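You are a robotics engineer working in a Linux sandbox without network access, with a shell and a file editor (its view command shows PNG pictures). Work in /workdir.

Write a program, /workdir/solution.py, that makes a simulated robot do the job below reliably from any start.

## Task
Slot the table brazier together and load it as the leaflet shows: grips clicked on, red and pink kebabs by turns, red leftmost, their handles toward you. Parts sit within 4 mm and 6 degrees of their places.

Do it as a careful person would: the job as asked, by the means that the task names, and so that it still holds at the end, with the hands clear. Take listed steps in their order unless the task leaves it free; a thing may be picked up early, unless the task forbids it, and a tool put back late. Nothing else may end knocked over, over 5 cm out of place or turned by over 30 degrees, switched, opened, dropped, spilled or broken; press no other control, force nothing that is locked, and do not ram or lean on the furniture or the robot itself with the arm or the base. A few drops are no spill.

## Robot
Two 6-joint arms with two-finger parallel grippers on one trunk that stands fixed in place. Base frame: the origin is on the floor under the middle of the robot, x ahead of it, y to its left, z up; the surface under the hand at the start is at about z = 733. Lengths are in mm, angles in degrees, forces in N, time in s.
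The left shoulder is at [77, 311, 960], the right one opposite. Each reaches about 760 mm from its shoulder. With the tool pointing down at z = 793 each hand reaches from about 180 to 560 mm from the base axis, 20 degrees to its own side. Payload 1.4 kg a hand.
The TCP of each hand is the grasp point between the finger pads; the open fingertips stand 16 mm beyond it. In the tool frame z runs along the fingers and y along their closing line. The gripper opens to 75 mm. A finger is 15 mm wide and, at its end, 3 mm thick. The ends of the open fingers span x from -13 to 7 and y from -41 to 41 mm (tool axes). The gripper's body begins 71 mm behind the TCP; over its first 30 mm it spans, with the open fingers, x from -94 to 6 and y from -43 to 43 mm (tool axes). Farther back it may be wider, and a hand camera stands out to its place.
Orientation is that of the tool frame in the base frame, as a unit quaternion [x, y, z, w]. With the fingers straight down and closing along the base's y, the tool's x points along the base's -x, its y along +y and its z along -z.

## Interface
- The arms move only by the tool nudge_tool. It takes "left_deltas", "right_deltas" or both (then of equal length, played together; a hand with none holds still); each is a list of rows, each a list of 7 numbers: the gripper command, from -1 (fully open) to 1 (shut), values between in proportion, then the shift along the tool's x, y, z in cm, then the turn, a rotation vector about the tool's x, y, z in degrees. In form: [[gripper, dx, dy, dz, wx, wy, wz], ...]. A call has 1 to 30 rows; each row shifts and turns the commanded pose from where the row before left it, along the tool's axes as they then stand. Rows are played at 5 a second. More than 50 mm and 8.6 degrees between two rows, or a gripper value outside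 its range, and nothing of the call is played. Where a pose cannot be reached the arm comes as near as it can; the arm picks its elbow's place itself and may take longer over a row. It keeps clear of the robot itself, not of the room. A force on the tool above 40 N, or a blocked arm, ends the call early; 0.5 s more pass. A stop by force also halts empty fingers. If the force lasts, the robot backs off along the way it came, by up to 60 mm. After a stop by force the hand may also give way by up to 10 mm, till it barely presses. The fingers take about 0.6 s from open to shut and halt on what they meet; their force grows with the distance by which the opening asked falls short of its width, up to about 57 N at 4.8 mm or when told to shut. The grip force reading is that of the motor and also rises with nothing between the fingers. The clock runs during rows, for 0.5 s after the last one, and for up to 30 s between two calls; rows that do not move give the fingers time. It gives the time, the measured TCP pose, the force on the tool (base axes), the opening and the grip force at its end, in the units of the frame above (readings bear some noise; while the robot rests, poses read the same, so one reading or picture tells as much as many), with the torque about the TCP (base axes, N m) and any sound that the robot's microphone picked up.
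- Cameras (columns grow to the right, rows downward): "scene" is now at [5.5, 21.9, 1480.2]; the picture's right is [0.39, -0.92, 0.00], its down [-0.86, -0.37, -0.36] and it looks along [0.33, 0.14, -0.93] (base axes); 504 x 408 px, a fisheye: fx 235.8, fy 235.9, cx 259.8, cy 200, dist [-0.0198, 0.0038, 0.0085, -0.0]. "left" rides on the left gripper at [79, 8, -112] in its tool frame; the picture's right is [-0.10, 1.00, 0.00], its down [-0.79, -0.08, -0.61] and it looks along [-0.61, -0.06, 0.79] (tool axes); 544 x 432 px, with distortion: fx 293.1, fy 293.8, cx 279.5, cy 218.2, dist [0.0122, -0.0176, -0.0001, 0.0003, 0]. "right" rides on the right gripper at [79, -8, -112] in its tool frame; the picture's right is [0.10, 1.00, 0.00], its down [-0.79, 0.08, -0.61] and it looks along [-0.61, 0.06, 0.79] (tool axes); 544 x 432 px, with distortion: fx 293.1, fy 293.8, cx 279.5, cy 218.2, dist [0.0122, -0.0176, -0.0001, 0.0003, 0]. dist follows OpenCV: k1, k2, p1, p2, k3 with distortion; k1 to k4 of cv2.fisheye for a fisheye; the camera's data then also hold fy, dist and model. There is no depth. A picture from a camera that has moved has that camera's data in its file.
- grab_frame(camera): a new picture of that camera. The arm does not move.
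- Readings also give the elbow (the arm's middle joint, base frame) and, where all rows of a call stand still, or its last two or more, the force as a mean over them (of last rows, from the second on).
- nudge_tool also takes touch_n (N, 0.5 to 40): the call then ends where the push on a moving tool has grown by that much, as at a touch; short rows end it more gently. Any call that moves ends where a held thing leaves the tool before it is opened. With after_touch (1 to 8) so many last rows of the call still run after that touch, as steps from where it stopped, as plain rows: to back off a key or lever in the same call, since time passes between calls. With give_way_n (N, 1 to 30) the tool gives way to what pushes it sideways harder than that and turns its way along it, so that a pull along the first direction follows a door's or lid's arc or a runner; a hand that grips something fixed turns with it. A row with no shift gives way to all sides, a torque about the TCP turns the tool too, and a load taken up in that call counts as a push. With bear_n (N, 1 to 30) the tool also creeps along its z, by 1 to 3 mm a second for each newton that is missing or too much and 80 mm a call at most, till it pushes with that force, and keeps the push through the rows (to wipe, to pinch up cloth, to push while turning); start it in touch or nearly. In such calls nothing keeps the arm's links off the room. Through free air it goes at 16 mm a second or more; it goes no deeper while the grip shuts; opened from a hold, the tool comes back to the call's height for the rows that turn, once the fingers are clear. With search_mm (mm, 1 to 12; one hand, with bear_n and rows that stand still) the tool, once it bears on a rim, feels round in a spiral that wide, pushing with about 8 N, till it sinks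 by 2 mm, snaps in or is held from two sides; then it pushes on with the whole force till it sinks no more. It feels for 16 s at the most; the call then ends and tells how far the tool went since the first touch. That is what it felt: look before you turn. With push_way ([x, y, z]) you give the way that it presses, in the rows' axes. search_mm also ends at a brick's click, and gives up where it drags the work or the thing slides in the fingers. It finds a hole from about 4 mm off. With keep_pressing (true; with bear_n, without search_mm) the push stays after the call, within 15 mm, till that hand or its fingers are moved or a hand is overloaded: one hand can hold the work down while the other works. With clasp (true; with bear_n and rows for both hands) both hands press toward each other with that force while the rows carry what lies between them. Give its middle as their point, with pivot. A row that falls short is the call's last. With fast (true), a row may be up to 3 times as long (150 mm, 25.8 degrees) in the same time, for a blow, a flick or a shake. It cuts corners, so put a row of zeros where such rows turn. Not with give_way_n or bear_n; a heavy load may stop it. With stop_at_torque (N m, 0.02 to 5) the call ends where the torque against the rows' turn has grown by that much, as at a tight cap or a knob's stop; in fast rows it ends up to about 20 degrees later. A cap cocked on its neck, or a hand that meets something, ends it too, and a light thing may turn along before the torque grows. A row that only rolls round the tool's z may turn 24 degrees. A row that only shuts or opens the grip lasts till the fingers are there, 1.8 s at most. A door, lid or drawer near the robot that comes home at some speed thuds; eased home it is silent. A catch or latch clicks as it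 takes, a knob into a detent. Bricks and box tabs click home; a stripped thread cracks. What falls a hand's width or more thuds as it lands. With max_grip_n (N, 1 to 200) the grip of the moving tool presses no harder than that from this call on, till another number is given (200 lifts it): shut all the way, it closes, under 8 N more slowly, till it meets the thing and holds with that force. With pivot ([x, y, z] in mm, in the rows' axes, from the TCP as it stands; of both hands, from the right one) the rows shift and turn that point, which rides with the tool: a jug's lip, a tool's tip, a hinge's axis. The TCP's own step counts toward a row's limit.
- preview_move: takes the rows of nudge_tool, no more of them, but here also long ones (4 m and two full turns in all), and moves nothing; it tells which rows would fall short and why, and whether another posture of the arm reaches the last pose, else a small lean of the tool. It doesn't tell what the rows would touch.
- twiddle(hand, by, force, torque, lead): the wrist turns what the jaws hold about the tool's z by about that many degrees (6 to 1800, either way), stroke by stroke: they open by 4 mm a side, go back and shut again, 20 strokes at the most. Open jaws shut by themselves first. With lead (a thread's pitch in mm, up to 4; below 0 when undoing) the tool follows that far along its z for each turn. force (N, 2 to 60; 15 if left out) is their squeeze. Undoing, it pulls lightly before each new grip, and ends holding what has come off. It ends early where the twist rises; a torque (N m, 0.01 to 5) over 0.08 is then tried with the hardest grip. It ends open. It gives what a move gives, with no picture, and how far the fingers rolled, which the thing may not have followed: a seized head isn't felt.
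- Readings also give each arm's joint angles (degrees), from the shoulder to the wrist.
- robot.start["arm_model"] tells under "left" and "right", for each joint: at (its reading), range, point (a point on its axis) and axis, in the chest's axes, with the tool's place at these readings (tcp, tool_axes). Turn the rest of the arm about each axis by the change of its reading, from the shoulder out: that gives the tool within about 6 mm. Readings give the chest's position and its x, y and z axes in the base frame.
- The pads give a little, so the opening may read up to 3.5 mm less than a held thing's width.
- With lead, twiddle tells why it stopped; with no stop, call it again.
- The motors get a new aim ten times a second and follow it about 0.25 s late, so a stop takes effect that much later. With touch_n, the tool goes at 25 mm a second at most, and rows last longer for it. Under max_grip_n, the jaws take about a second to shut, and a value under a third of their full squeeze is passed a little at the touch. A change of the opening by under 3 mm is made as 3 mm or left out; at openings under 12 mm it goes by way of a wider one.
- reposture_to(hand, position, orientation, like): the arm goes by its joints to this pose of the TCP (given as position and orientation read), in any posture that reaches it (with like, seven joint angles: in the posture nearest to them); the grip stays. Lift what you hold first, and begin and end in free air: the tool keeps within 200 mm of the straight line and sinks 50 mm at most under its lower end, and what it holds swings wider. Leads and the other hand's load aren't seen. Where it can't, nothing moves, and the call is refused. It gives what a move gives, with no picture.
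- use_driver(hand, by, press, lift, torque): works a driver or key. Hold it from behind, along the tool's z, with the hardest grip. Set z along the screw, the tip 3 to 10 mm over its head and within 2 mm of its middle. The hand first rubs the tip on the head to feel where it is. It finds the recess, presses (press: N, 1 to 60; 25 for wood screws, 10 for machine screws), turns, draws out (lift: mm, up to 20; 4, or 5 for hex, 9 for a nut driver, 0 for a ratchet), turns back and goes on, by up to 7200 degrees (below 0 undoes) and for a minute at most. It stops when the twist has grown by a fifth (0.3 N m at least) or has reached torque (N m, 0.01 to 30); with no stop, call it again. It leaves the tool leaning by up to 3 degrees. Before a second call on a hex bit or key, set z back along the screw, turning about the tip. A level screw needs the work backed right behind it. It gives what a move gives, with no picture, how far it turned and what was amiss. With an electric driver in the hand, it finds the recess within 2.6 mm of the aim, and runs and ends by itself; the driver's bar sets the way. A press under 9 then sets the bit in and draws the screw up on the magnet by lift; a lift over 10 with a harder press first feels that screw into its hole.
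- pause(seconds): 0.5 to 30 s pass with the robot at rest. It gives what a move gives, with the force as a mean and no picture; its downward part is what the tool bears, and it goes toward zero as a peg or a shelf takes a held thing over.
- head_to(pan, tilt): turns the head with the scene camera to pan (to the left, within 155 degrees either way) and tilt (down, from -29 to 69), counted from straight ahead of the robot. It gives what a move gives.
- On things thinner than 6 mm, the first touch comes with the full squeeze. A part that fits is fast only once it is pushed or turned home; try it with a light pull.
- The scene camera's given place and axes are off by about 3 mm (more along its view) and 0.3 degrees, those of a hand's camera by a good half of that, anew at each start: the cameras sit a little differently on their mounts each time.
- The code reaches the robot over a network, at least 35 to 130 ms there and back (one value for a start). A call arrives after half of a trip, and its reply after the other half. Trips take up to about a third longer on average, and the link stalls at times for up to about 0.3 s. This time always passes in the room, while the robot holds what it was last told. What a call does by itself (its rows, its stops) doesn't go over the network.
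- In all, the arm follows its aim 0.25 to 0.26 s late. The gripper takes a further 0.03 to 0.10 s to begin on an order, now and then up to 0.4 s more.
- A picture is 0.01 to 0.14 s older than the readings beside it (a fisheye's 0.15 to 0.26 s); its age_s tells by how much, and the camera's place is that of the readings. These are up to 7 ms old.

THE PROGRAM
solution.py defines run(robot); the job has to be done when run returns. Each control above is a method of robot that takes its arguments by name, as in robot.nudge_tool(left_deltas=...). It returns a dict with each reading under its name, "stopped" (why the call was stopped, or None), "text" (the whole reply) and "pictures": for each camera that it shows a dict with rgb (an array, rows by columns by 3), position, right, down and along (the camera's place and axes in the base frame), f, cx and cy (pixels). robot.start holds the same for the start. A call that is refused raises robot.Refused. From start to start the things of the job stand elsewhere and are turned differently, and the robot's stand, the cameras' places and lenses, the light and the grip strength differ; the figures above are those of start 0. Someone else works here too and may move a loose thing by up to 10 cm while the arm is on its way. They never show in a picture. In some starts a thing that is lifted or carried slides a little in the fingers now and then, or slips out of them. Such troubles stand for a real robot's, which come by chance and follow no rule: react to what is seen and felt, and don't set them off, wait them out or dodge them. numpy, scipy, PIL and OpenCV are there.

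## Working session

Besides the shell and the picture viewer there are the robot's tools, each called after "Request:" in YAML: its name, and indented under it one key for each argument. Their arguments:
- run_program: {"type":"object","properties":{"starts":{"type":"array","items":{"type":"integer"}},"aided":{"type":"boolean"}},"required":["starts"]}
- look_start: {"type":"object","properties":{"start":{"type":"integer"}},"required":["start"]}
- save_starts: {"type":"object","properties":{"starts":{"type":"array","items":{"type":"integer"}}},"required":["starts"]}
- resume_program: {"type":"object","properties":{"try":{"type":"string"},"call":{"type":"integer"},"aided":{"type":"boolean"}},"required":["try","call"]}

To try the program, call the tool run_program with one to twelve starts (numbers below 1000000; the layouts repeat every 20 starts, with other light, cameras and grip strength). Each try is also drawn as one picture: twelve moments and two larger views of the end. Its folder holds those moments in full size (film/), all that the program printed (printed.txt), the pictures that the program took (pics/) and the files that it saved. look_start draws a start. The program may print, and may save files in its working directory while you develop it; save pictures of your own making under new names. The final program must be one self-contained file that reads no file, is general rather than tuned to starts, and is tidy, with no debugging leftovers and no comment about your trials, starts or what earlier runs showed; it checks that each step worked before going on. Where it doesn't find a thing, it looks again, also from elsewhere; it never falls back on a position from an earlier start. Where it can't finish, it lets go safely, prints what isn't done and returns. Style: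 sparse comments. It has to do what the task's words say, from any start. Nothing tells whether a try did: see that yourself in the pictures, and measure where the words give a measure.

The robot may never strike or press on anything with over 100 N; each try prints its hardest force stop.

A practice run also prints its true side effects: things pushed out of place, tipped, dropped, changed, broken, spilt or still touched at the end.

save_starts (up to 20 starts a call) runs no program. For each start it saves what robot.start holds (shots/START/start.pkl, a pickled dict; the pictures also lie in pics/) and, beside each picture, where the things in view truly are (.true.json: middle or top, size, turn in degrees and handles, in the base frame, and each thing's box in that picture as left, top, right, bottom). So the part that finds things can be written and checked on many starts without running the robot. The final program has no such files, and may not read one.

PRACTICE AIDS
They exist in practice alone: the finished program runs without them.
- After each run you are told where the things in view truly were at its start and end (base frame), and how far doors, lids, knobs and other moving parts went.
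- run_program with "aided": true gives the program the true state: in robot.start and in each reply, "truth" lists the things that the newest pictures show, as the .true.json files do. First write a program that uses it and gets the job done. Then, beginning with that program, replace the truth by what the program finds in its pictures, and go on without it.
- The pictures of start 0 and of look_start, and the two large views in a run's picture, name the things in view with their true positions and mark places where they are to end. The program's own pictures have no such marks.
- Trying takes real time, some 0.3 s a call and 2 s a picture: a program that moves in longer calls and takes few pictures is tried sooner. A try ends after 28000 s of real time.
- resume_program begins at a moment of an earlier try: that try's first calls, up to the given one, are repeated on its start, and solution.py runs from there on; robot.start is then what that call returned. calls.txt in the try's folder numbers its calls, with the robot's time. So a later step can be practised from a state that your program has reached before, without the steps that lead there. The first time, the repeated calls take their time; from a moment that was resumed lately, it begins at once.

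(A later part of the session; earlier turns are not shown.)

View /workdir/v/o.png

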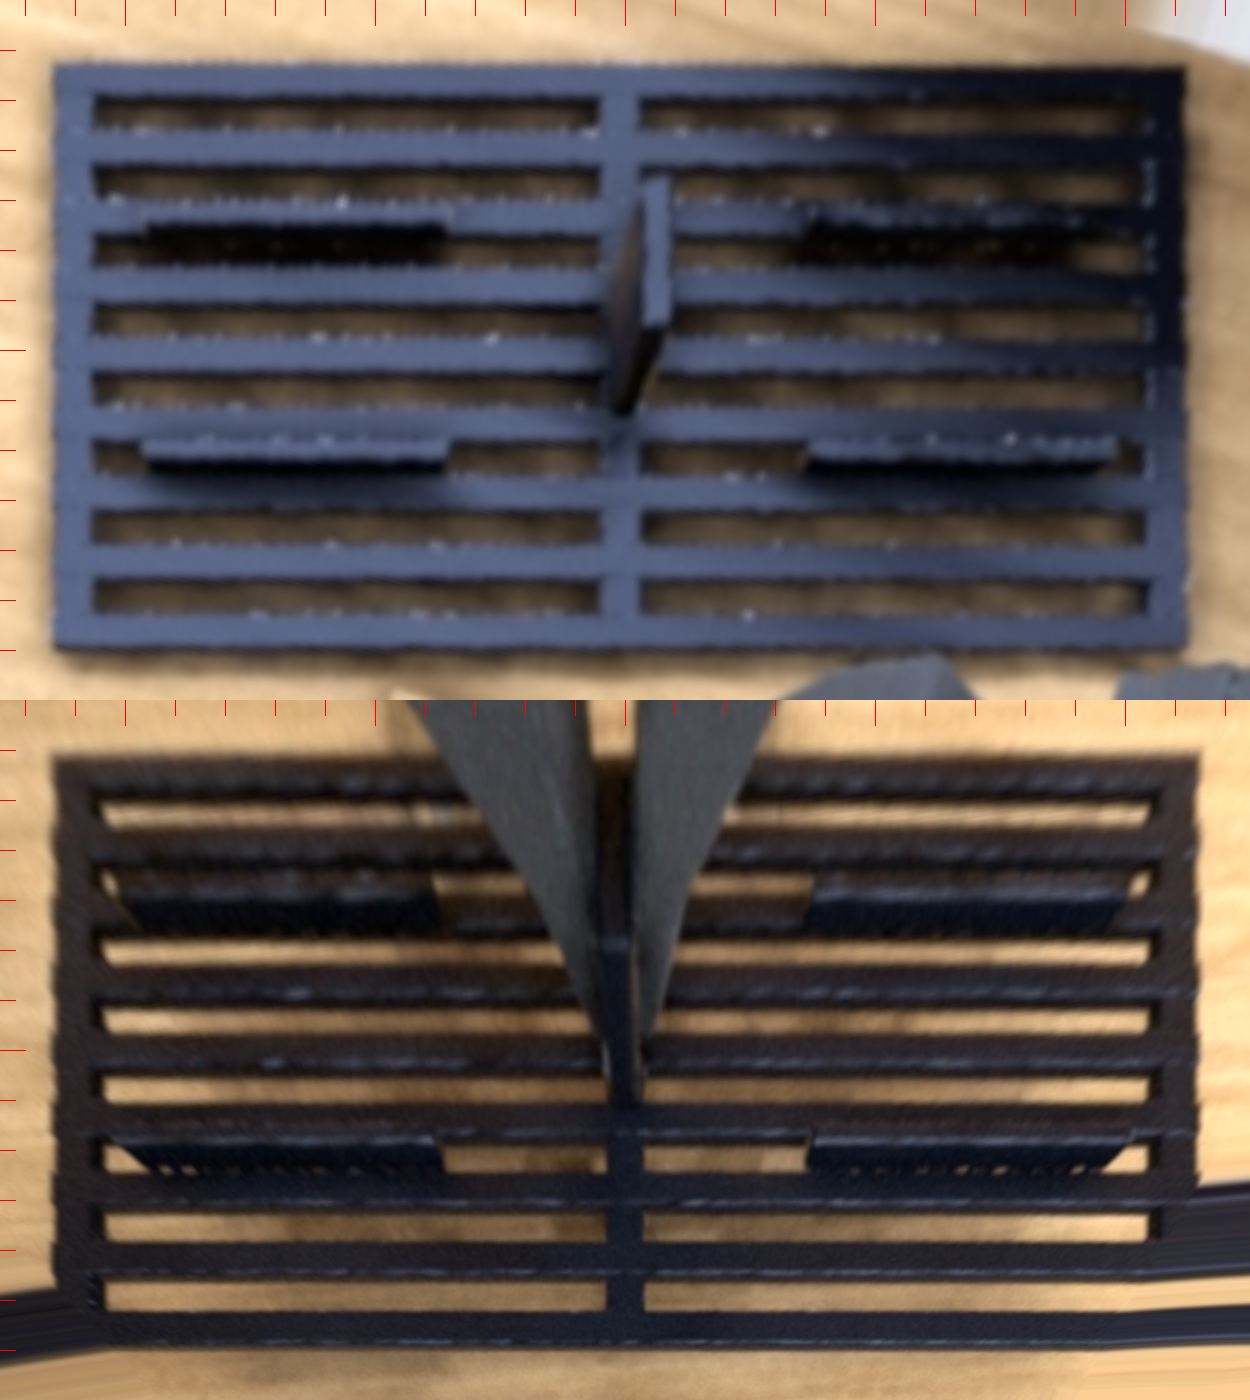

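```bash
cd /workdir; wc -l src/*.py; cat src/a_geometry.py src/b_shapes.py
```

```text
   160 src/a_geometry.py
   248 src/b_shapes.py
   175 src/c_belief.py
   252 src/d_vision.py
   292 src/e_search.py
   287 src/f_motion.py
   226 src/g_looking.py
   152 src/h_grasps.py
   236 src/i_handling.py
   429 src/j_job.py
  2457 total
"""Assembles the table brazier and loads it. Lengths are in mm; poses are 4x4 matrices in the base frame."""
import contextlib
import copy
import functools
import itertools
from types import SimpleNamespace

import cv2
import numpy as np
from scipy.sparse import coo_matrix
from scipy.sparse.csgraph import dijkstra
from scipy.spatial import ConvexHull
from scipy.spatial.transform import Rotation

TABLE = 733.0
HANDS = ("left", "right")
SIDE = {"left": 1, "right": -1}
OTHER = {"left": "right", "right": "left"}
DEG = np.pi / 180
UP = np.array([0.0, 0.0, 1.0])


# ---------------------------------------------------------------- geometry

def norm(v):
    return np.linalg.norm(v, axis=-1)


def unit(v):
    v = np.asarray(v, float)
    return v / np.maximum(norm(v), 1e-9)[..., None]


def shift(x=0.0, y=0.0, z=0.0):
    p = np.stack(np.broadcast_arrays(x, y, z), -1)
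    T = np.tile(np.eye(4), p.shape[:-1] + (1, 1))
    T[..., :3, 3] = p
    return T


def turn(axis, degrees):
    angle = np.asarray(degrees, float) * DEG
    i, j = {"x": (1, 2), "y": (2, 0), "z": (0, 1)}[axis]
    T = np.tile(np.eye(4), angle.shape + (1, 1))
    T[..., i, i] = T[..., j, j] = np.cos(angle)
    T[..., j, i] = np.sin(angle)
    T[..., i, j] = -np.sin(angle)
    return T


def frame(x, y, z, origin=(0, 0, 0)):
    T = np.eye(4)
    T[:3] = np.column_stack([x, y, z, origin])
    return T


def inv(T):
    out = np.array(T)
    out[..., :3, :3] = np.swapaxes(T[..., :3, :3], -1, -2)
    out[..., :3, 3] = -np.einsum("...ji,...j->...i", T[..., :3, :3], T[..., :3, 3])
    return out


def carry(T, points):
    """Points (n, 3) moved by one pose or by a stack of poses."""
    return np.asarray(points, float) @ np.swapaxes(T[..., :3, :3], -1, -2) + T[..., None, :3, 3]


def from_vector(v):
    """Pose from a shift and a rotation vector in degrees."""
    v = np.asarray(v, float)
    T = shift(v[..., 0], v[..., 1], v[..., 2])
    T[..., :3, :3] = Rotation.from_rotvec(v[..., 3:] * DEG).as_matrix()
    return T


def to_vector(T):
    return np.concatenate([T[..., :3, 3], Rotation.from_matrix(T[..., :3, :3]).as_rotvec() / DEG], -1)


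def gap(A, B):
    """Distance and angle between two poses."""
    v = to_vector(inv(A) @ B)
    return norm(v[..., :3]), norm(v[..., 3:])


def adjoint(T):
    """Takes a small motion given in frame T to the frame that T is given in."""
    R, p = T[:3, :3], T[:3, 3]
    return np.block([[R, DEG * np.cross(p, R.T).T], [np.zeros((3, 3)), R]])


def heading(T):
    return np.arctan2(T[..., 1, 0], T[..., 0, 0]) / DEG


def wrap(degrees, period=360):
    return (degrees + period / 2) % period - period / 2


def grid(*values):
    return [g.ravel() for g in np.meshgrid(*values, indexing="ij")]


# ---------------------------------------------------------------- arm

LIMITS = np.array([[-148, -88, -80, -88, -88, -118], [148, 118, 85, 88, 88, 118]], float)
UPPER_ARM, FOREARM, WRIST, HAND = 264.0, (245.0, 60.0), 74.0, (44.0, 166.3)
LINKS = [("z", None), ("y", shift(20)), ("y", shift(z=UPPER_ARM)), ("y", shift(FOREARM[0], 0, FOREARM[1])),
         ("z", shift(WRIST)), ("x", shift())]
FLANGE = turn("y", 90) @ shift(HAND[0], 0, HAND[1])
DOWN = turn("y", 180)


def shoulder(hand):
    return np.array([60.0, 300.0 * SIDE[hand], 960.0])


def chain(hand, joints):
    """Frames of the six joints, then of the tool."""
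    T, frames = shift(*shoulder(hand)), []
    for k, (axis, link) in enumerate(LINKS):
        T = (T if link is None else T @ link) @ turn(axis, joints[..., k])
        frames.append(T)
    return frames + [T @ FLANGE]


def forward(hand, joints):
    return chain(hand, joints)[-1]


def backward(hand, T):
    """Joint angles for tool poses, and how much farther the arm could stretch."""
    F = T @ inv(FLANGE)
    w = F[..., :3, 3] - shoulder(hand)
    pan = np.arctan2(w[..., 1], w[..., 0]) / DEG
    M = turn("z", -pan) @ F
    pitch = np.arctan2(-M[..., 2, 0], M[..., 0, 0])
    r = np.hypot(w[..., 0], w[..., 1]) - 20 - WRIST * np.cos(pitch)
    z = w[..., 2] + WRIST * np.sin(pitch)
    fore = np.hypot(*FOREARM)
    cosine = (r * r + z * z - UPPER_ARM ** 2 - fore ** 2) / (2 * UPPER_ARM * fore)
    bend = np.arccos(np.clip(cosine, -1, 1))
    lift = np.arctan2(r, z) - np.arctan2(fore * np.sin(bend), UPPER_ARM + fore * np.cos(bend))
    elbow = bend - np.arctan2(*FOREARM)
    joints = np.stack([pan * DEG, lift, elbow, pitch - lift - elbow, np.arcsin(np.clip(M[..., 1, 0], -1, 1)),
                       np.arctan2(-M[..., 1, 2], M[..., 1, 1])], -1) / DEG
    return joints, UPPER_ARM + fore - np.hypot(r, z)


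ARM_RADII = np.array([55, 55, 55, 50, 48, 45, 42, 40, 38, 36])


def arm_spheres(hand, tools):
    """Centres of the balls that cover an arm."""
    frames = chain(hand, backward(hand, tools)[0])
    o = [f[..., :3, 3] for f in frames]
    motor = o[4] + 75 * frames[4][..., :3, 2]
    return np.stack([(2 * o[1] + o[2]) / 3, (o[1] + 2 * o[2]) / 3, o[2], (3 * o[2] + o[3]) / 4, (o[2] + o[3]) / 2,
                     (o[2] + 3 * o[3]) / 4, o[3], (o[3] + o[4]) / 2, o[4], motor], -2)
from a_geometry import *  # DEV


# ---------------------------------------------------------------- shapes

# Log brightness, log red/green and log green/blue, relative to the table top.
WOOD, DARK, BROWN, RED, PINK, WHITE, ANY = range(7)
COLOURS = np.array([[0, 0, 0], [-0.8, -0.18, -0.33], [-0.4, 0.11, -0.04], [-0.45, 0.5, -0.3], [0.15, 0.05, -0.26],
                    [0.12, -0.18, -0.27], [0, 0, 0]])
UPRIGHT = turn("x", 90)
LENGTHWISE = frame((0, 1, 0), (0, 0, 1), (1, 0, 0))


class Shape:
    """Convex solids, for collisions and hiding, and the edges that a camera can see."""

    def __init__(self):
        self.solids, self.lines, self.slack = [], [], 0.35

    def solid(self, points, colour):
        self.solids.append((np.asarray(points, float), colour))

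    def block(self, xs, ys, zs, colour, edges=False):
        self.solid(list(itertools.product(xs, ys, zs)), colour)
        if edges:
            self.prism([(xs[0], ys[0]), (xs[1], ys[0]), (xs[1], ys[1]), (xs[0], ys[1])], zs, colour)

    def line(self, a, b, normals, colour, widths=(99, 99)):
        self.lines.append((np.array(a, float), np.array(b, float), unit(normals), widths, colour, self.slack))

    def prism(self, outline, span, colour, at=np.eye(4), solid=False, ends=(0, 1), face=99, creases=True):
        """Edges of an outline, drawn out along z of `at`. The material lies to the left of the outline."""
        a = np.array(outline, float)
        loops = [carry(at, np.c_[a, np.full(len(a), z)]) for z in span]
        step = np.roll(loops[0], -1, 0) - loops[0]
        axis, depth = at[:3, 2], span[1] - span[0]
        out = unit(np.cross(step, axis))
        for i in range(len(a)):
            for end in ends:
                self.line(loops[end][i], loops[end][i] + step[i], (out[i], axis * (2 * end - 1)), colour,
                          (depth, face))
            if depth > 6:
                self.line(loops[0][i], loops[1][i], (out[i - 1], out[i]), colour,
                          norm(step[[i - 1, i]]) * creases)
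        if solid:
            self.solid(np.vstack(loops), colour)

    def finish(self, spacing=12.0):
        self.hulls = [hull(points.tobytes(), spacing) for points, _ in self.solids]
        self.planes = np.vstack([planes for planes, _ in self.hulls])
        self.counts = np.array([len(planes) for planes, _ in self.hulls])
        self.colours = np.array([colour for _, colour in self.solids])
        self.skin = np.vstack([skin for _, skin in self.hulls])
        self.corners = np.vstack([points for points, _ in self.solids])
        self.middle = (self.corners.min(0) + self.corners.max(0)) / 2
        self.radius = norm(self.corners - self.middle).max()
        rows = []
        for k, (a, b, normals, widths, colour, slack) in enumerate(self.lines):
            length = norm(b - a)
            n = int(np.clip(length / 3, 1, 6 + length / 10))
            rows += [np.r_[a + (b - a) * (i + 0.75) / (n + 0.5), (b - a) / length, normals.ravel(), widths,
                           length / n, colour, k + slack / 10] for i in range(n)]
        self.samples = np.array(rows).reshape(-1, 17)
        return self


@functools.lru_cache(maxsize=4000)
def hull(raw, spacing):
    """Face planes of a convex solid, and points spread over its edges and faces."""
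    points = np.frombuffer(raw).reshape(-1, 3)
    convex = ConvexHull(points)
    planes = convex.equations[np.unique(convex.equations.round(3), axis=0, return_index=True)[1]]
    skin = [points]
    pairs = {tuple(sorted(pair)) for face in convex.simplices for pair in itertools.combinations(face, 2)}
    for i, j in sorted(pairs):
        faces = (np.abs(points[[i, j]] @ planes[:, :3].T + planes[:, 3]) < 0.05).all(0).sum()
        n = int(norm(points[i] - points[j]) / (spacing if faces > 1 else 2 * spacing))
        skin.append(np.linspace(points[i], points[j], n + 2)[1:-1])
    skin = np.vstack(skin)
    extra = skin[len(points):]
    extra = extra[np.unique((extra / (0.6 * spacing)).round(), axis=0, return_index=True)[1]]
    return planes, np.vstack([points, extra])


def mirrored(half):
    return half + [(-x, z) for x, z in half[::-1]]


def rounded(x, y, r, n=4):
    quarter = [(x - r + r * np.cos(t * DEG), y - r + r * np.sin(t * DEG)) for t in np.linspace(0, 90, n)]
    return mirrored([(a, -b) for a, b in quarter[::-1]] + quarter)


def circle(r, n, x=0.0, y=0.0, phase=0.0):
    t = (phase + np.arange(n) * 360 / n) * DEG
    return np.c_[x + r * np.cos(t), y + r * np.sin(t)]


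FLOOR, END_X, SIDE_Y, LEDGE, TAB_TOP, SIDE_RISE, NOTCH = 9.0, 122.0, 65.0, 35.0, 125.0, 30.0, 67.0
NOTCHES = (-95, -57, -19, 19, 57, 95)


def base_shape():
    s = Shape()
    s.block((-148, 148), (-100.5, 100.5), (4, FLOOR), DARK)
    s.prism(rounded(150, 102.5, 10), (12, 17.3), DARK, ends=(1,), face=0)
    for a in (1, -1):
        s.block((-144, 144), sorted((a * 98.5, a * 102.5)), (5.5, 17.3), DARK)
        s.block(sorted((a * 146, a * 150)), (-96, 96), (5.5, 17.3), DARK)
        for b in (1, -1):
            x0, x1 = a * END_X - 8, a * END_X + 8
            s.block((x0, x1), sorted((b * 70, b * 97)), (FLOOR, 29), ANY)
            for x, out in ((x0, -1), (x1, 1)):
                s.line((x, b * 70, 29), (x, b * 97, 29), ((out, 0, 0), UP), ANY, (25, 4))
            s.line((x0, b * 97, 29), (x1, b * 97, 29), ((0, b, 0), UP), ANY, (25, 4))
    s.slack = 1.3
    s.prism(rounded(150, 102.5, 10), (10, 15), DARK, ends=(0,))
    return s.finish(20)


def end_plate_shape():
    s = Shape()
    s.prism(mirrored([(90, 0), (90, 91), (86, 95), (70, 95), (67, 92), (67, 60), (63, 60), (63, 92), (60, 95),
                      (15, 95), (15, 121), (11, TAB_TOP)]), (-1.5, 1.5), DARK, UPRIGHT)
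    for xs, zs in [((-90, 90), (0, 60)), ((-63, 63), (60, 95)), ((67, 90), (60, 95)), ((-90, -67), (60, 95)),
                   ((-15, 15), (95, TAB_TOP))]:
        s.block(xs, (-1.5, 1.5), zs, DARK)
    s.block((-45, 45), (-16, 16), (LEDGE - 4, LEDGE), DARK, edges=True)
    return s.finish()


def side_plate_shape():
    s = Shape()
    half = [(117, 0), (120, 3), (120, 30), (124, 30), (124, 3), (127, 0), (140, 0), (140, 71), (136, 75)]
    for x in NOTCHES[:2:-1]:
        half += [(x + 9, 75), (x + 6, NOTCH), (x - 6, NOTCH), (x - 9, 75)]
    s.prism(mirrored(half), (-1.5, 1.5), ANY, UPRIGHT)
    for x in range(-90, 91, 30):
        s.prism(circle(4.5, 8, x, 28)[::-1], (-1.5, 1.5), ANY, UPRIGHT)
    for xs, zs in [((-120, 120), (0, 30)), ((124, 140), (0, 30)), ((-140, -124), (0, 30)), ((-140, 140), (30, NOTCH))]:
        s.block(xs, (-1.5, 1.5), zs, ANY)
    for a, b in zip((-148,) + NOTCHES, NOTCHES + (148,)):
        s.block((a + 8, b - 8), (-1.5, 1.5), (NOTCH, 75), ANY)
    return s.finish()


def grate_shape():
    s = Shape()
    s.prism(mirrored([(114.5, -59), (114.5, 59)]), (0, 4), DARK, face=7)
    bars = np.linspace(-55.5, 55.5, 9)
    for y in bars:
        s.block((-114.5, 114.5), (y - 3.5, y + 3.5), (0, 4), DARK)
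    for x in (-110.5, 0, 110.5):
        s.block((x - 4, x + 4), (-59, 59), (0, 4), DARK)
    for a in (1, -1):
        x0, x1 = sorted((a * 4, a * 106.5))
        for y0, y1 in zip(bars[:-1] + 3.5, bars[1:] - 3.5):
            s.prism([(x0, y0), (x0, y1), (x1, y1), (x1, y0)], (0, 4), DARK, face=7)
        for y in (-24, 24):
            s.block(sorted((a * 37, a * 99)), (y - 2, y + 2), (4, 12), DARK)
    s.block((-3, 3), (-14, 14), (4, 32), DARK, edges=True)
    return s.finish(20)


def briquette_shape():
    s = Shape()
    s.prism(circle(18, 6), (-43, 43), DARK, LENGTHWISE, solid=True)
    return s.finish()


def grip_shape():
    s = Shape()
    s.prism(mirrored([(29.6, 0.4), (29.6, 25.6)]), (-6.1, 6.1), BROWN, UPRIGHT, solid=True)
    return s.finish(8)


def kebab_shape(meat, radius):
    s = Shape()
    s.slack = 0.55
    s.prism(rounded(7.3, 6.1, 2.5, 3), (-159.3, -96), BROWN, LENGTHWISE, solid=True, face=0, creases=False)
    for xs in ((-96, -48), (48, 89.5)):
        s.block(xs, (-4.6, 4.6), (-1, 1), ANY, edges=True)
    s.slack = 1.3
    s.prism(circle(radius, 10), (-52, 52), meat, LENGTHWISE, solid=True, ends=(), face=0, creases=False)
    return s.finish()


def tray_shape():
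    s = Shape()
    s.block((-142, 142), (-149, 149), (0, 4), WHITE)
    s.slack = 1.2
    s.prism(rounded(144, 151, 14), (3, 10), WHITE, face=0)
    for a in (1, -1):
        s.block((-138, 138), sorted((a * 147, a * 151)), (0, 11), WHITE)
        s.block(sorted((a * 140, a * 144)), (-145, 145), (0, 11), WHITE)
    return s.finish(30)


RACK_PITCH, RACK_FLOOR = 55.0, 6.0


def rack_shape():
    s = Shape()
    for x in (-40, 40):
        s.block((x - 9, x + 9), (-28, 3 * RACK_PITCH + 28), (0, RACK_FLOOR), ANY)
        for k in range(4):
            s.block((x - 9, x + 9), (k * RACK_PITCH - 11, k * RACK_PITCH + 11), (RACK_FLOOR, 22), ANY)
    return s.finish(30)


def leaflet_shape():
    s = Shape()
    s.prism(mirrored([(210, 0), (210, 306)]), (-5, 0), WHITE, turn("x", 59), solid=True, ends=(1,))
    s.solid([(x, y, z) for x in (-210, 210) for y, z in ((5, 0), (160, 0), (160, 250))], WHITE)
    return s.finish(60)


SHAPES = dict(base=base_shape(), end_plate=end_plate_shape(), side_plate=side_plate_shape(), grate=grate_shape(),
              briquette=briquette_shape(), grip=grip_shape(), red_kebab=kebab_shape(RED, 14.4),
              pink_kebab=kebab_shape(PINK, 11.9), tray=tray_shape(), rack=rack_shape(), leaflet=leaflet_shape())

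# Corners of the finger on the +y side, with its pad at y = 0.
FINGER_OUTER = np.array([[6.4, 2.2, 16], [6.2, 6.9, -9.7], [7.3, 18.5, -41.5], [7.8, 22.1, -51.7]])
FINGER_BACK = np.array([[-5.2, 0, 15.8], [-17.6, 0, 1.6], [-33.4, 1.2, -14.5]])


@functools.lru_cache(maxsize=200)
def hand_shape(hand, opening):
    s = Shape()
    for a in (1, -1):
        def moved(points):
            return (np.array(points, float) + (0, opening / 2, 0)) * (1, a, 1)
        s.solid(moved([(x, y, z) for z, thick, back in ((16, 3, -5.5), (-10, 6.5, -33))
                       for x in (6.5, back) for y in (0, thick)]), DARK)
        s.solid(moved([(x, y, z) for z, thick, back in ((-10, 6.5, -33), (-53, 23, -80))
                       for x in (6.5, back) for y in (0, thick)]), DARK)
        s.solid(moved(list(itertools.product((-94, 6.5), (-35 if a == SIDE[hand] else 2, 23), (-70, -53)))), DARK)
        for p, q in zip(FINGER_OUTER, FINGER_OUTER[1:]):
            s.line(*moved([p, q]), ((1, 0, 0), (0, a, 0.2)), DARK)
        for p, q in zip(FINGER_BACK, FINGER_BACK[1:]):
            s.line(*moved([p, q]), ((0, -a, 0), (-0.7, 0, 0.7)), DARK)
    s.block((-94, 10), (-43, 43), (-82, -68), DARK)
    s.block((-94, -73), (-20, 20), (-103, -82), DARK)
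    s.solid([(x, y, z) for x, y in circle(31, 8, -44) for z in (-195, -82)], DARK)
    s.body = len(s.solids)
    s.block((73, 99), (8 * SIDE[hand] - 13, 8 * SIDE[hand] + 13), (-132, -106), DARK)
    s.block((-15, 73), (-8, 8), (-145, -125), DARK)
    return s.finish(10)
```

```bash
cd /workdir; cat src/h_grasps.py
```

```text
from g_looking import *  # DEV


# ---------------------------------------------------------------- grasps

X_AXIS, Y_AXIS = np.eye(3)[:2]
GRASP = np.dtype([("pose", float, (4, 4)), ("held", float, (4, 4)), ("cost", float), ("give", float), ("push", float),
                  ("lift", float), ("width", float), ("opening", float), ("force", float), ("style", "U5")])
TIP_GAP = 1.5


def span(limit, step):
    return np.arange(-limit, limit + 1, step)


def pinches(points, closing, leans, bite, width, opening, give=0.0, cost=0.0, force=200, style="flat", at=np.eye(4)):
    """Tool poses on a thing. The fingertips reach `bite` past a point, or up to `give` less where the table is in
    the way, and lean from the thing's upright about the closing line."""
    rows = []
    for (k, point), y, lean in itertools.product(enumerate(points), (closing, -closing), leans):
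        T = at @ frame(np.cross(UP, y), y, -UP, point) @ turn("y", lean) @ shift(z=bite - 16)
        rows.append((T, T, cost + 0.5 * (k > 0), give, 0, 40, width, opening, force, style))
    return rows


def ledge_pinches():
    """Pinches on the ledge of a fallen end plate. Taken askew, the plate turns square to the pads as it lifts."""
    rows = []
    for face, sign, skew, lean in itertools.product((1, -1), (1, -1), span(60, 5), span(45, 15)):
        y, z = sign * UP, -face * Y_AXIS
        square = frame(np.cross(y, z), y, z, (0, face * 9.5, LEDGE - 2))
        T = square @ turn("x", skew) @ turn("y", lean)
        width = 4 * np.cos(skew * DEG) + 12.5 * abs(np.sin(skew * DEG))
        opening = 2 * round(max(width + 9, 19) / 2)
        tips = np.array(list(itertools.product((-5.5, 6.5), (-opening / 2 - 3, opening / 2 + 3), (16,))))
        depth = ((face * carry(T, tips)[:, 1]).min() - 2) / -(face * T[1, 2])
        push = (opening - width) / 2 * abs(np.tan(skew * DEG)) + 2
        held = square @ turn("y", lean) @ shift(z=-10 - abs(skew) / 10)
        cost = 2 + (skew / 18) ** 2 + (lean / 40) ** 2
        rows.append((T @ shift(z=depth), held, cost, 0, push, 75, 4, opening, 200, "ledge"))
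    return rows


def askew_pinches():
    """Pinches on the tab of an end plate that stands too far off for an upright hand."""
    rows = []
    for (square, *_), skew in itertools.product(pinches([(0, 0, 117)], Y_AXIS, span(30, 15), 8, 3, 24), (10, 17, 24)):
        rows += [(square @ shift(z=8) @ turn("x", a) @ shift(z=-8), square, 2 + skew / 4, 0, 0, 50, 3, 24, 200, "askew")
                 for a in (skew, -skew)]
    return rows


GRASPS = dict(
    base=pinches([(x, y, 14) for x in (0, 60, -60) for y in (101, -101)], Y_AXIS, span(20, 10), 3, 3, 22)
    + pinches([(x, 0, 14) for x in (148.5, -148.5)], X_AXIS, span(20, 10), 3, 3, 22),
    end_plate=pinches([(0, 0, 96), (35, 0, 80), (-35, 0, 80)], Y_AXIS, span(50, 10), 8, 3, 24)
    + ledge_pinches() + askew_pinches(),
    side_plate=pinches([(0, 0, 55), (38, 0, 55), (-38, 0, 55)], Y_AXIS, span(54, 9), 10, 3, 22),
    grate=pinches([(0, 0, 19)], X_AXIS, span(32, 8), 8, 6, 28),
    briquette=[row for opening, cost in ((60, 0), (48, 0.8)) for row in pinches(
        [(0, 0, 0), (22, 0, 0), (-22, 0, 0)], Y_AXIS, span(60, 10), 3, 36, opening, 0, cost, 20, "edge")],
    grip=pinches([(0, 0, 16)], Y_AXIS, span(40, 10), 8, 13, 30)
    + [row for at in turn("x", [90, -90]) for row in
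       pinches([(0, 0, 0)], X_AXIS, span(30, 10), 6, 60, 75, 5, style="ends", at=shift(z=10) @ at)
       + pinches([(0, 0, 0)], Y_AXIS, span(15, 15), 6, 26, 42, 5, style="width", at=shift(z=13) @ at)],
    red_kebab=pinches([(-112, 0, 0), (-125, 0, 0)], Y_AXIS, span(48, 8), 8, 15, 32, force=22),
    # Mince dents under any grip that could hold the skewer level by its handle.
    pink_kebab=[row for roll in (0, 10, -10) for row in pinches(
        [(-20, 0, 0), (-41, 0, 0)], Y_AXIS, span(48, 8), 6, 23, 32, 0, abs(roll) / 10, 4, "edge", turn("x", roll))])


@functools.lru_cache
def sound_grasps(kind):
    choices = np.array(GRASPS[kind], GRASP).view(np.recarray)
    return choices[[inside(SHAPES[kind], carry(g.pose, hand_shape("left", g.opening).skin)).min() > 0.2 for g in choices]]


def grasps(kind):
    """The grasps in which the open hand keeps clear of the thing itself."""
    return sound_grasps(kind).copy()


def lowest(hand, tools, openings):
    """Height over the table of the open hand's lowest corner."""
    out = np.zeros(len(tools))
    for size in set(openings):
        out[openings == size] = carry(tools[openings == size], hand_shape(hand, size).corners)[..., 2].min(-1)
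    return out - TABLE


def grasps_at(hand, kind, T):
    """The grasps that the table leaves on a thing at T."""
    choices = grasps(kind)
    tools = T @ choices.pose
    back = np.maximum(TIP_GAP - lowest(hand, tools, choices.opening), 0) / np.maximum(-tools[:, 2, 2], 1e-3)
    choices.cost += np.where((back <= choices.give) & (tools[:, 2, 2] < -0.3), 0.2 * back, np.inf)
    choices.pose, choices.held = (poses @ shift(z=-np.minimum(back, choices.give)) for poses in (choices.pose, choices.held))
    return choices


def grounded(shape, T):
    return shift(z=TABLE - carry(T, shape.corners)[..., 2].min(-1)) @ T


def settled(shape, T):
    """The pose that a thing left nearly upright on the table rocks into."""
    return grounded(shape, shift(*T[:3, 3]) @ turn("z", heading(T)) if T[2, 2] > 0.9 else T)


def headroom(belief, name, T, tools):
    """The lift that brings the fingertips clear of the thing's top."""
    return carry(T, belief.shape(name).corners)[:, 2].max() - carry(tools, [(0, 0, 16)])[..., 0, 2] + 15


def awkwardness(belief, hand, tools, lifted, least=2.5):
    """Cost of working with the tool in these poses; infinite out of reach."""
    spare = np.minimum(belief.solve(hand, tools)[1], belief.solve(hand, lifted)[1])
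    tilt = np.arccos(np.clip(-tools[..., 2, 2], -1, 1)) / DEG
    clear = body_room(carry(tools, [(86, 0, -119)]))[..., 0] > 12
    return np.where(clear & (spare > least), (tilt / 40) ** 2 + 8 / np.maximum(spare, 1), np.inf)


def rate(belief, hand, name, T, choices, rise=0.0, least=2.5):
    """Cost of each grasp while the thing is at T; infinite where it cannot be done."""
    tools = T @ choices.pose
    lifted = shift(z=np.maximum(headroom(belief, name, T, tools), np.maximum(choices.lift, rise))) @ tools
    cost = awkwardness(belief, hand, tools @ shift(z=choices.push), lifted @ shift(z=choices.push), least)
    possible = np.isfinite(cost + choices.cost) & (lowest(hand, tools, choices.opening) > 0)
    cost[~possible] = np.inf
    for size in set(choices.opening[possible]):
        k = np.flatnonzero((choices.opening == size) & possible)
        room = clearance(belief, hand, np.array([tools[k], lifted[k]]), size, (name, OTHER[hand]), {}, 12, 12).min(0)
        cost[k] += np.where(room > least - 0.5, 0.2 * (12 - room), np.inf)
    return cost


def burden(belief, name, others):
    """Cost for other things that lie in the way of lifting this one."""
    lifted = carry(shift(z=np.arange(8, 60, 2.5)) @ belief.pose(name), belief.shape(name).skin)
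    return min((distance_to(belief, set(others) - {name}, lifted, 5) < 0).sum() / 4, 20)


def taking_costs(giver, grasp, local, choices, costs):
    """Adds to the costs of the other hand's grasps for nearness to a hand that holds the thing at `local`."""
    costs = np.array(costs)
    for size in set(choices.opening[np.isfinite(costs)]):
        k = np.flatnonzero((choices.opening == size) & np.isfinite(costs))
        tools = local @ choices.pose[k] @ shift(z=[[0], [-25], [-50]])
        points = carry(tools, hand_shape(OTHER[giver], size).skin)
        apart = np.min([inside(hand_shape(giver, w), points).min((0, 2)) for w in (grasp.width, grasp.opening)], 0)
        costs[k] += np.where(apart > 7.5, 30 / np.maximum(apart, 1), np.inf)
    return costs
```

```bash
cd /workdir; cat src/i_handling.py
```

```text
from h_grasps import *  # DEV


# ---------------------------------------------------------------- handling

def shows(found):
    return found.ok and found.seen > 5


class Handler(Finder):
    """Picks things up, passes them from hand to hand and puts them down."""

    def __init__(self, robot):
        super().__init__(robot)
        self.grasp, self.origin, self.placed = {}, {}, {}

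    def confirm(self, name, *cameras):
        """Makes sure by the first camera that shows it well that the thing is where it is believed to be."""
        if not any(shows(self.observe(camera, [name])[name]) for camera in cameras):
            raise Lost(name)

    def close_on(self, hand, name, g):
        B = self.belief
        width = self.jaws(hand, 0, g.force)
        note("closed", width, to_vector(B.relative(name, hand, g.pose)[0]))  # DEV
        if not max(g.width - 6, 1) < width < g.width + (13 if g.style in ("ledge", "askew") else 4):
            self.jaws(hand, g.opening, g.force)
            return False
        B.attach(name, hand)
        self.grasp[hand] = g
        if g.style in ("ledge", "askew"):
            B.put(name, "end_plate", inv(g.held), [0.01] * 6, hand)
            B.loosen(name, [3, 0.5, 2.5, 3, 4, 1], B.pose(hand))
        else:
            B.loosen(name, [0.7, 4, 0.7, 4, 1, 4], B.pose(hand))
            B.constrain(name, hand, np.eye(4), [99, 0.3, 99, 3 if g.style == "edge" else 0.4, 99, 0.6], g.pose)
        return True

    def let_go(self, hand, name, parent=None):
        self.belief.attach(name, parent)
        self.relax(hand)
        self.jaws(hand, self.grasp[hand].opening, self.grasp[hand].force)

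    def seize(self, hand, name, g):
        """Looks at the thing from above, goes down and shuts the fingers on it."""
        B = self.belief

        def over(height):
            return shift(z=height) @ B.pose(name) @ g.pose

        high = headroom(B, name, B.pose(name), over(0))
        self.park(OTHER[hand])
        self.jaws(hand, g.opening)
        for _ in range(3):
            self.go(hand, over(high))
            self.confirm(name, hand)
            if gap(B.pose(hand), over(high))[0] < 8:
                break
        self.settle(hand, over(high), 2)
        self.glide(hand, over(min(12, high / 2)), 70, within=1.5)
        self.glide(hand, over(0) @ shift(z=g.push), 40, contact=True)
        note("at grasp", self.lag(hand))  # DEV
        if gap(B.pose(hand), over(0))[0] > 6 + g.push or not self.close_on(hand, name, g):
            self.glide(hand, shift(z=high) @ B.pose(hand))
            raise Setback(f"missed {name}")

    def pick(self, hand, name, g):
        B = self.belief
        self.seize(hand, name, g)
        T, self.origin[name] = B.pose(hand), B.pose(name)
        if self.glide(hand, shift(z=max(headroom(B, name, B.pose(name), T), g.lift)) @ T, 50):
            raise Setback(f"{name} did not come along")
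        self.confirm(name, hand, "scene")
        note("in hand", B.opening[hand], to_vector(B.relative(name, hand, g.held)[0]))  # DEV

    def meeting(self, giver, name, choices, costs):
        """A pose in the air at which the other hand can take the thing, and its grasp there; or None."""
        B, taker = self.belief, OTHER[giver]
        local = B.relative(name, giver)[0]
        costs = taking_costs(giver, self.grasp[giver], local, choices, costs)
        usable = [k for k in np.argsort(costs)[:24] if np.isfinite(costs[k])]
        joints = self.rng.uniform((-70, 0, 0, -20, -70, -110), (10, 0, 0, 100, 70, 110), (1500, 6))
        tools = forward(giver, joints * (SIDE[giver], 1, 1, 1, 1, 1))
        tools[:, :3, 3] = self.rng.uniform((320, -90, 920), (470, 130, 1030), (len(tools), 3))
        spare = B.solve(giver, tools @ shift(z=-40))[1]
        spare = np.minimum(spare, B.solve(giver, tools)[1])
        tools, spare = tools[spare > 8], spare[spare > 8]
        taking = tools[:, None] @ local @ choices.pose[usable]
        spare = np.minimum(spare[:, None], np.minimum(B.solve(taker, taking)[1], B.solve(taker, taking @ shift(z=-55))[1]))
        cost = np.where(spare > 8, 40 / spare, np.inf) + costs[usable]
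        cost += 1.5 * (tools[:, None, 2, 2] + taking[..., 2, 2])
        before = dict(B.joints)
        try:
            for i, k in zip(*np.unravel_index(np.argsort(cost, None)[:80], cost.shape)):
                g = choices[usable[k]]
                B.joints[giver] = B.solve(giver, tools[i])[0]
                both = np.array([taking[i, k], taking[i, k] @ shift(z=-55)])
                if (np.isfinite(cost[i, k]) and clearance(B, giver, tools[i], ignore=[taker]) > 25
                        and clearance(B, taker, both, g.opening, [name, giver]).min() > 25
                        and clearance(B, taker, both, g.opening, [name]).min() > 6):
                    return tools[i], g
        finally:
            B.joints.update(before)
        return None

    def hand_over(self, giver, name, T, g):
        B, taker = self.belief, OTHER[giver]

        def before(distance):
            return B.pose(name) @ g.pose @ shift(z=-distance)

        self.park(taker)
        self.go(giver, T)
        self.confirm(name, giver, "scene")
        self.jaws(taker, g.opening)
        self.go(taker, before(55))
        self.confirm(name, taker, giver)
        self.glide(taker, before(42), 60, within=2)
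        self.observe(taker, [name])
        self.settle(taker, before(42), 2)
        self.glide(taker, before(0), 50, contact=True)
        note("taking", self.lag(taker))  # DEV
        if not self.close_on(taker, name, g):
            self.glide(taker, B.pose(taker) @ shift(z=-55))
            raise Setback(f"missed {name}")
        self.follow(taker, [B.joints[taker]], contact=True)
        self.relax(giver)
        self.jaws(giver, self.grasp[giver].opening)
        self.glide(giver, B.pose(giver) @ shift(z=-40))
        self.park(giver)
        self.confirm(name, taker, "scene")

    def press(self, hand):
        """Pushes straight down, harder and harder, till a snap has been heard."""
        for force in (6, 12, 18, 24, 29, 33):
            if "snap" in self.heard or self.bear(hand, force):
                break
        if self.belief.pressing[hand]:
            self.bear(hand, 0.0)
        return "snap" in self.heard

    def bear(self, hand, force):
        self.belief.pressing[hand] = force
        note("press", force, to_vector(self.belief.pose(hand)), self.lag(hand), self.reply[hand + "_wrist_force"])  # DEV
        return self.follow(hand, [self.aim[hand]], contact=True)

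    def lower(self, hand, name, T):
        """Sets the held thing down at T, outside the brazier."""
        B = self.belief

        def over(height):
            return shift(z=height) @ T @ inv(B.relative(name, hand)[0])

        self.park(OTHER[hand])
        self.go(hand, over(50))
        self.observe(hand, [name])
        self.glide(hand, over(10), 60, within=2)
        self.glide(hand, over(-1), 40, contact=True)
        if (B.pose(name) - T)[2, 3] > 4:
            raise Setback(f"{name} does not reach the table")
        self.let_go(hand, name)
        enter(B, name, B.things[name].kind, settled(B.shape(name), T), 3)
        self.glide(hand, shift(z=60) @ B.pose(hand))
        self.confirm(name, hand, "scene")

    def misfit(self, name, place):
        return to_vector(inv(place.pose) @ self.belief.relative(name, place.on)[0])

    def compare(self, name, other, cameras):
        """Measures where the held thing is against another, in pictures from several sides."""
        views, fits = [], []
        for camera in cameras:
            fits.append(self.observe(camera, [name, other])[name])
            for view in views * fits[-1].moved:
                fit(self.belief, view, [name])
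            views.append(self.view)
        if not any(map(shows, fits)):
            raise Lost(name)

    def put(self, hand, name, place):
        """Lowers the held thing into its place and lets go."""
        B, helper, stage = self.belief, OTHER[hand], place.stage
        focus, cameras = [name, place.on], [hand]

        def over(height, aside=(0, 0)):
            return shift(z=height) @ B.pose(place.on) @ place.pose @ shift(*aside) @ inv(B.relative(name, hand)[0])

        def dips(aside):
            self.glide(hand, over(stage.entry + 4, aside), 40, within=0.6)
            self.glide(hand, over(stage.entry - stage.dip, aside), 25, contact=True)
            note("dip", aside, self.misfit(name, place), self.lag(hand))  # DEV
            return self.misfit(name, place)[2] < stage.entry - 0.6 * stage.dip

        self.park(helper)
        self.go(hand, over(stage.rise))
        if place.on != "base":
            B.loosen(place.on, [0.2, 0.2, 0.2, 0.7, 0.1, 0.1])
        support = self.observe(hand, focus)[place.on]
        if support.seen > 8 and not support.ok:
            self.confirm("base", "scene")
        self.settle(hand, over(stage.rise), 3)
        B.loosen(name, [1, 0.2, 1, 0.2, 1, 0.2], B.pose(hand))
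        mouth = carry(B.pose(place.on) @ place.pose, [(0, 0, stage.entry)])
        if self.aim_camera(helper, mouth, focus, B.relative(name, place.on)[1], (190, 320), 45):
            cameras.append(helper)
        for _ in range(3):
            self.glide(hand, over(stage.entry + 8), 60, within=2)
            note("blind", self.misfit(name, place))  # DEV
            self.compare(name, place.on, cameras)
            note("mouth", self.misfit(name, place), B.spread(name, place.on))  # DEV
            self.heard = ""
            if not stage.dip:
                self.settle(hand, over(stage.entry + 8))
            elif not any(map(dips, stage.hops)):
                continue
            if place.on != "base":
                # The support rocks in its sockets; the part takes it along to where it stands upright.
                B.put(place.on, KINDS[place.on], self.placed[place.on].pose, [0.5] * 6, "base")
            if stage.play[1] > 2:
                self.glide(hand, over(8), 50, within=1)
            self.glide(hand, over(-3), 40, contact=True)
            note("down", self.misfit(name, place), self.lag(hand))  # DEV
            down = self.misfit(name, place)[2] < stage.snap + 4.5
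            if "snap" in self.heard or down and (not stage.snap or self.press(hand)):
                break
        else:
            self.glide(hand, over(stage.rise))
            raise Setback(f"{name} does not go in")
        self.let_go(hand, name, "base")
        self.placed[name] = place
        B.loosen(name, [1, 1, 2, 2, 2, 1])
        B.constrain(name, place.on, place.pose, stage.play)
        rise = max(headroom(B, name, B.pose(name), B.pose(hand)) + 10, stage.rise / 2)
        self.glide(hand, shift(z=rise) @ B.pose(hand), 70)
        self.confirm(name, *cameras[::-1], "scene")
        note("placed", self.misfit(name, place))  # DEV
```

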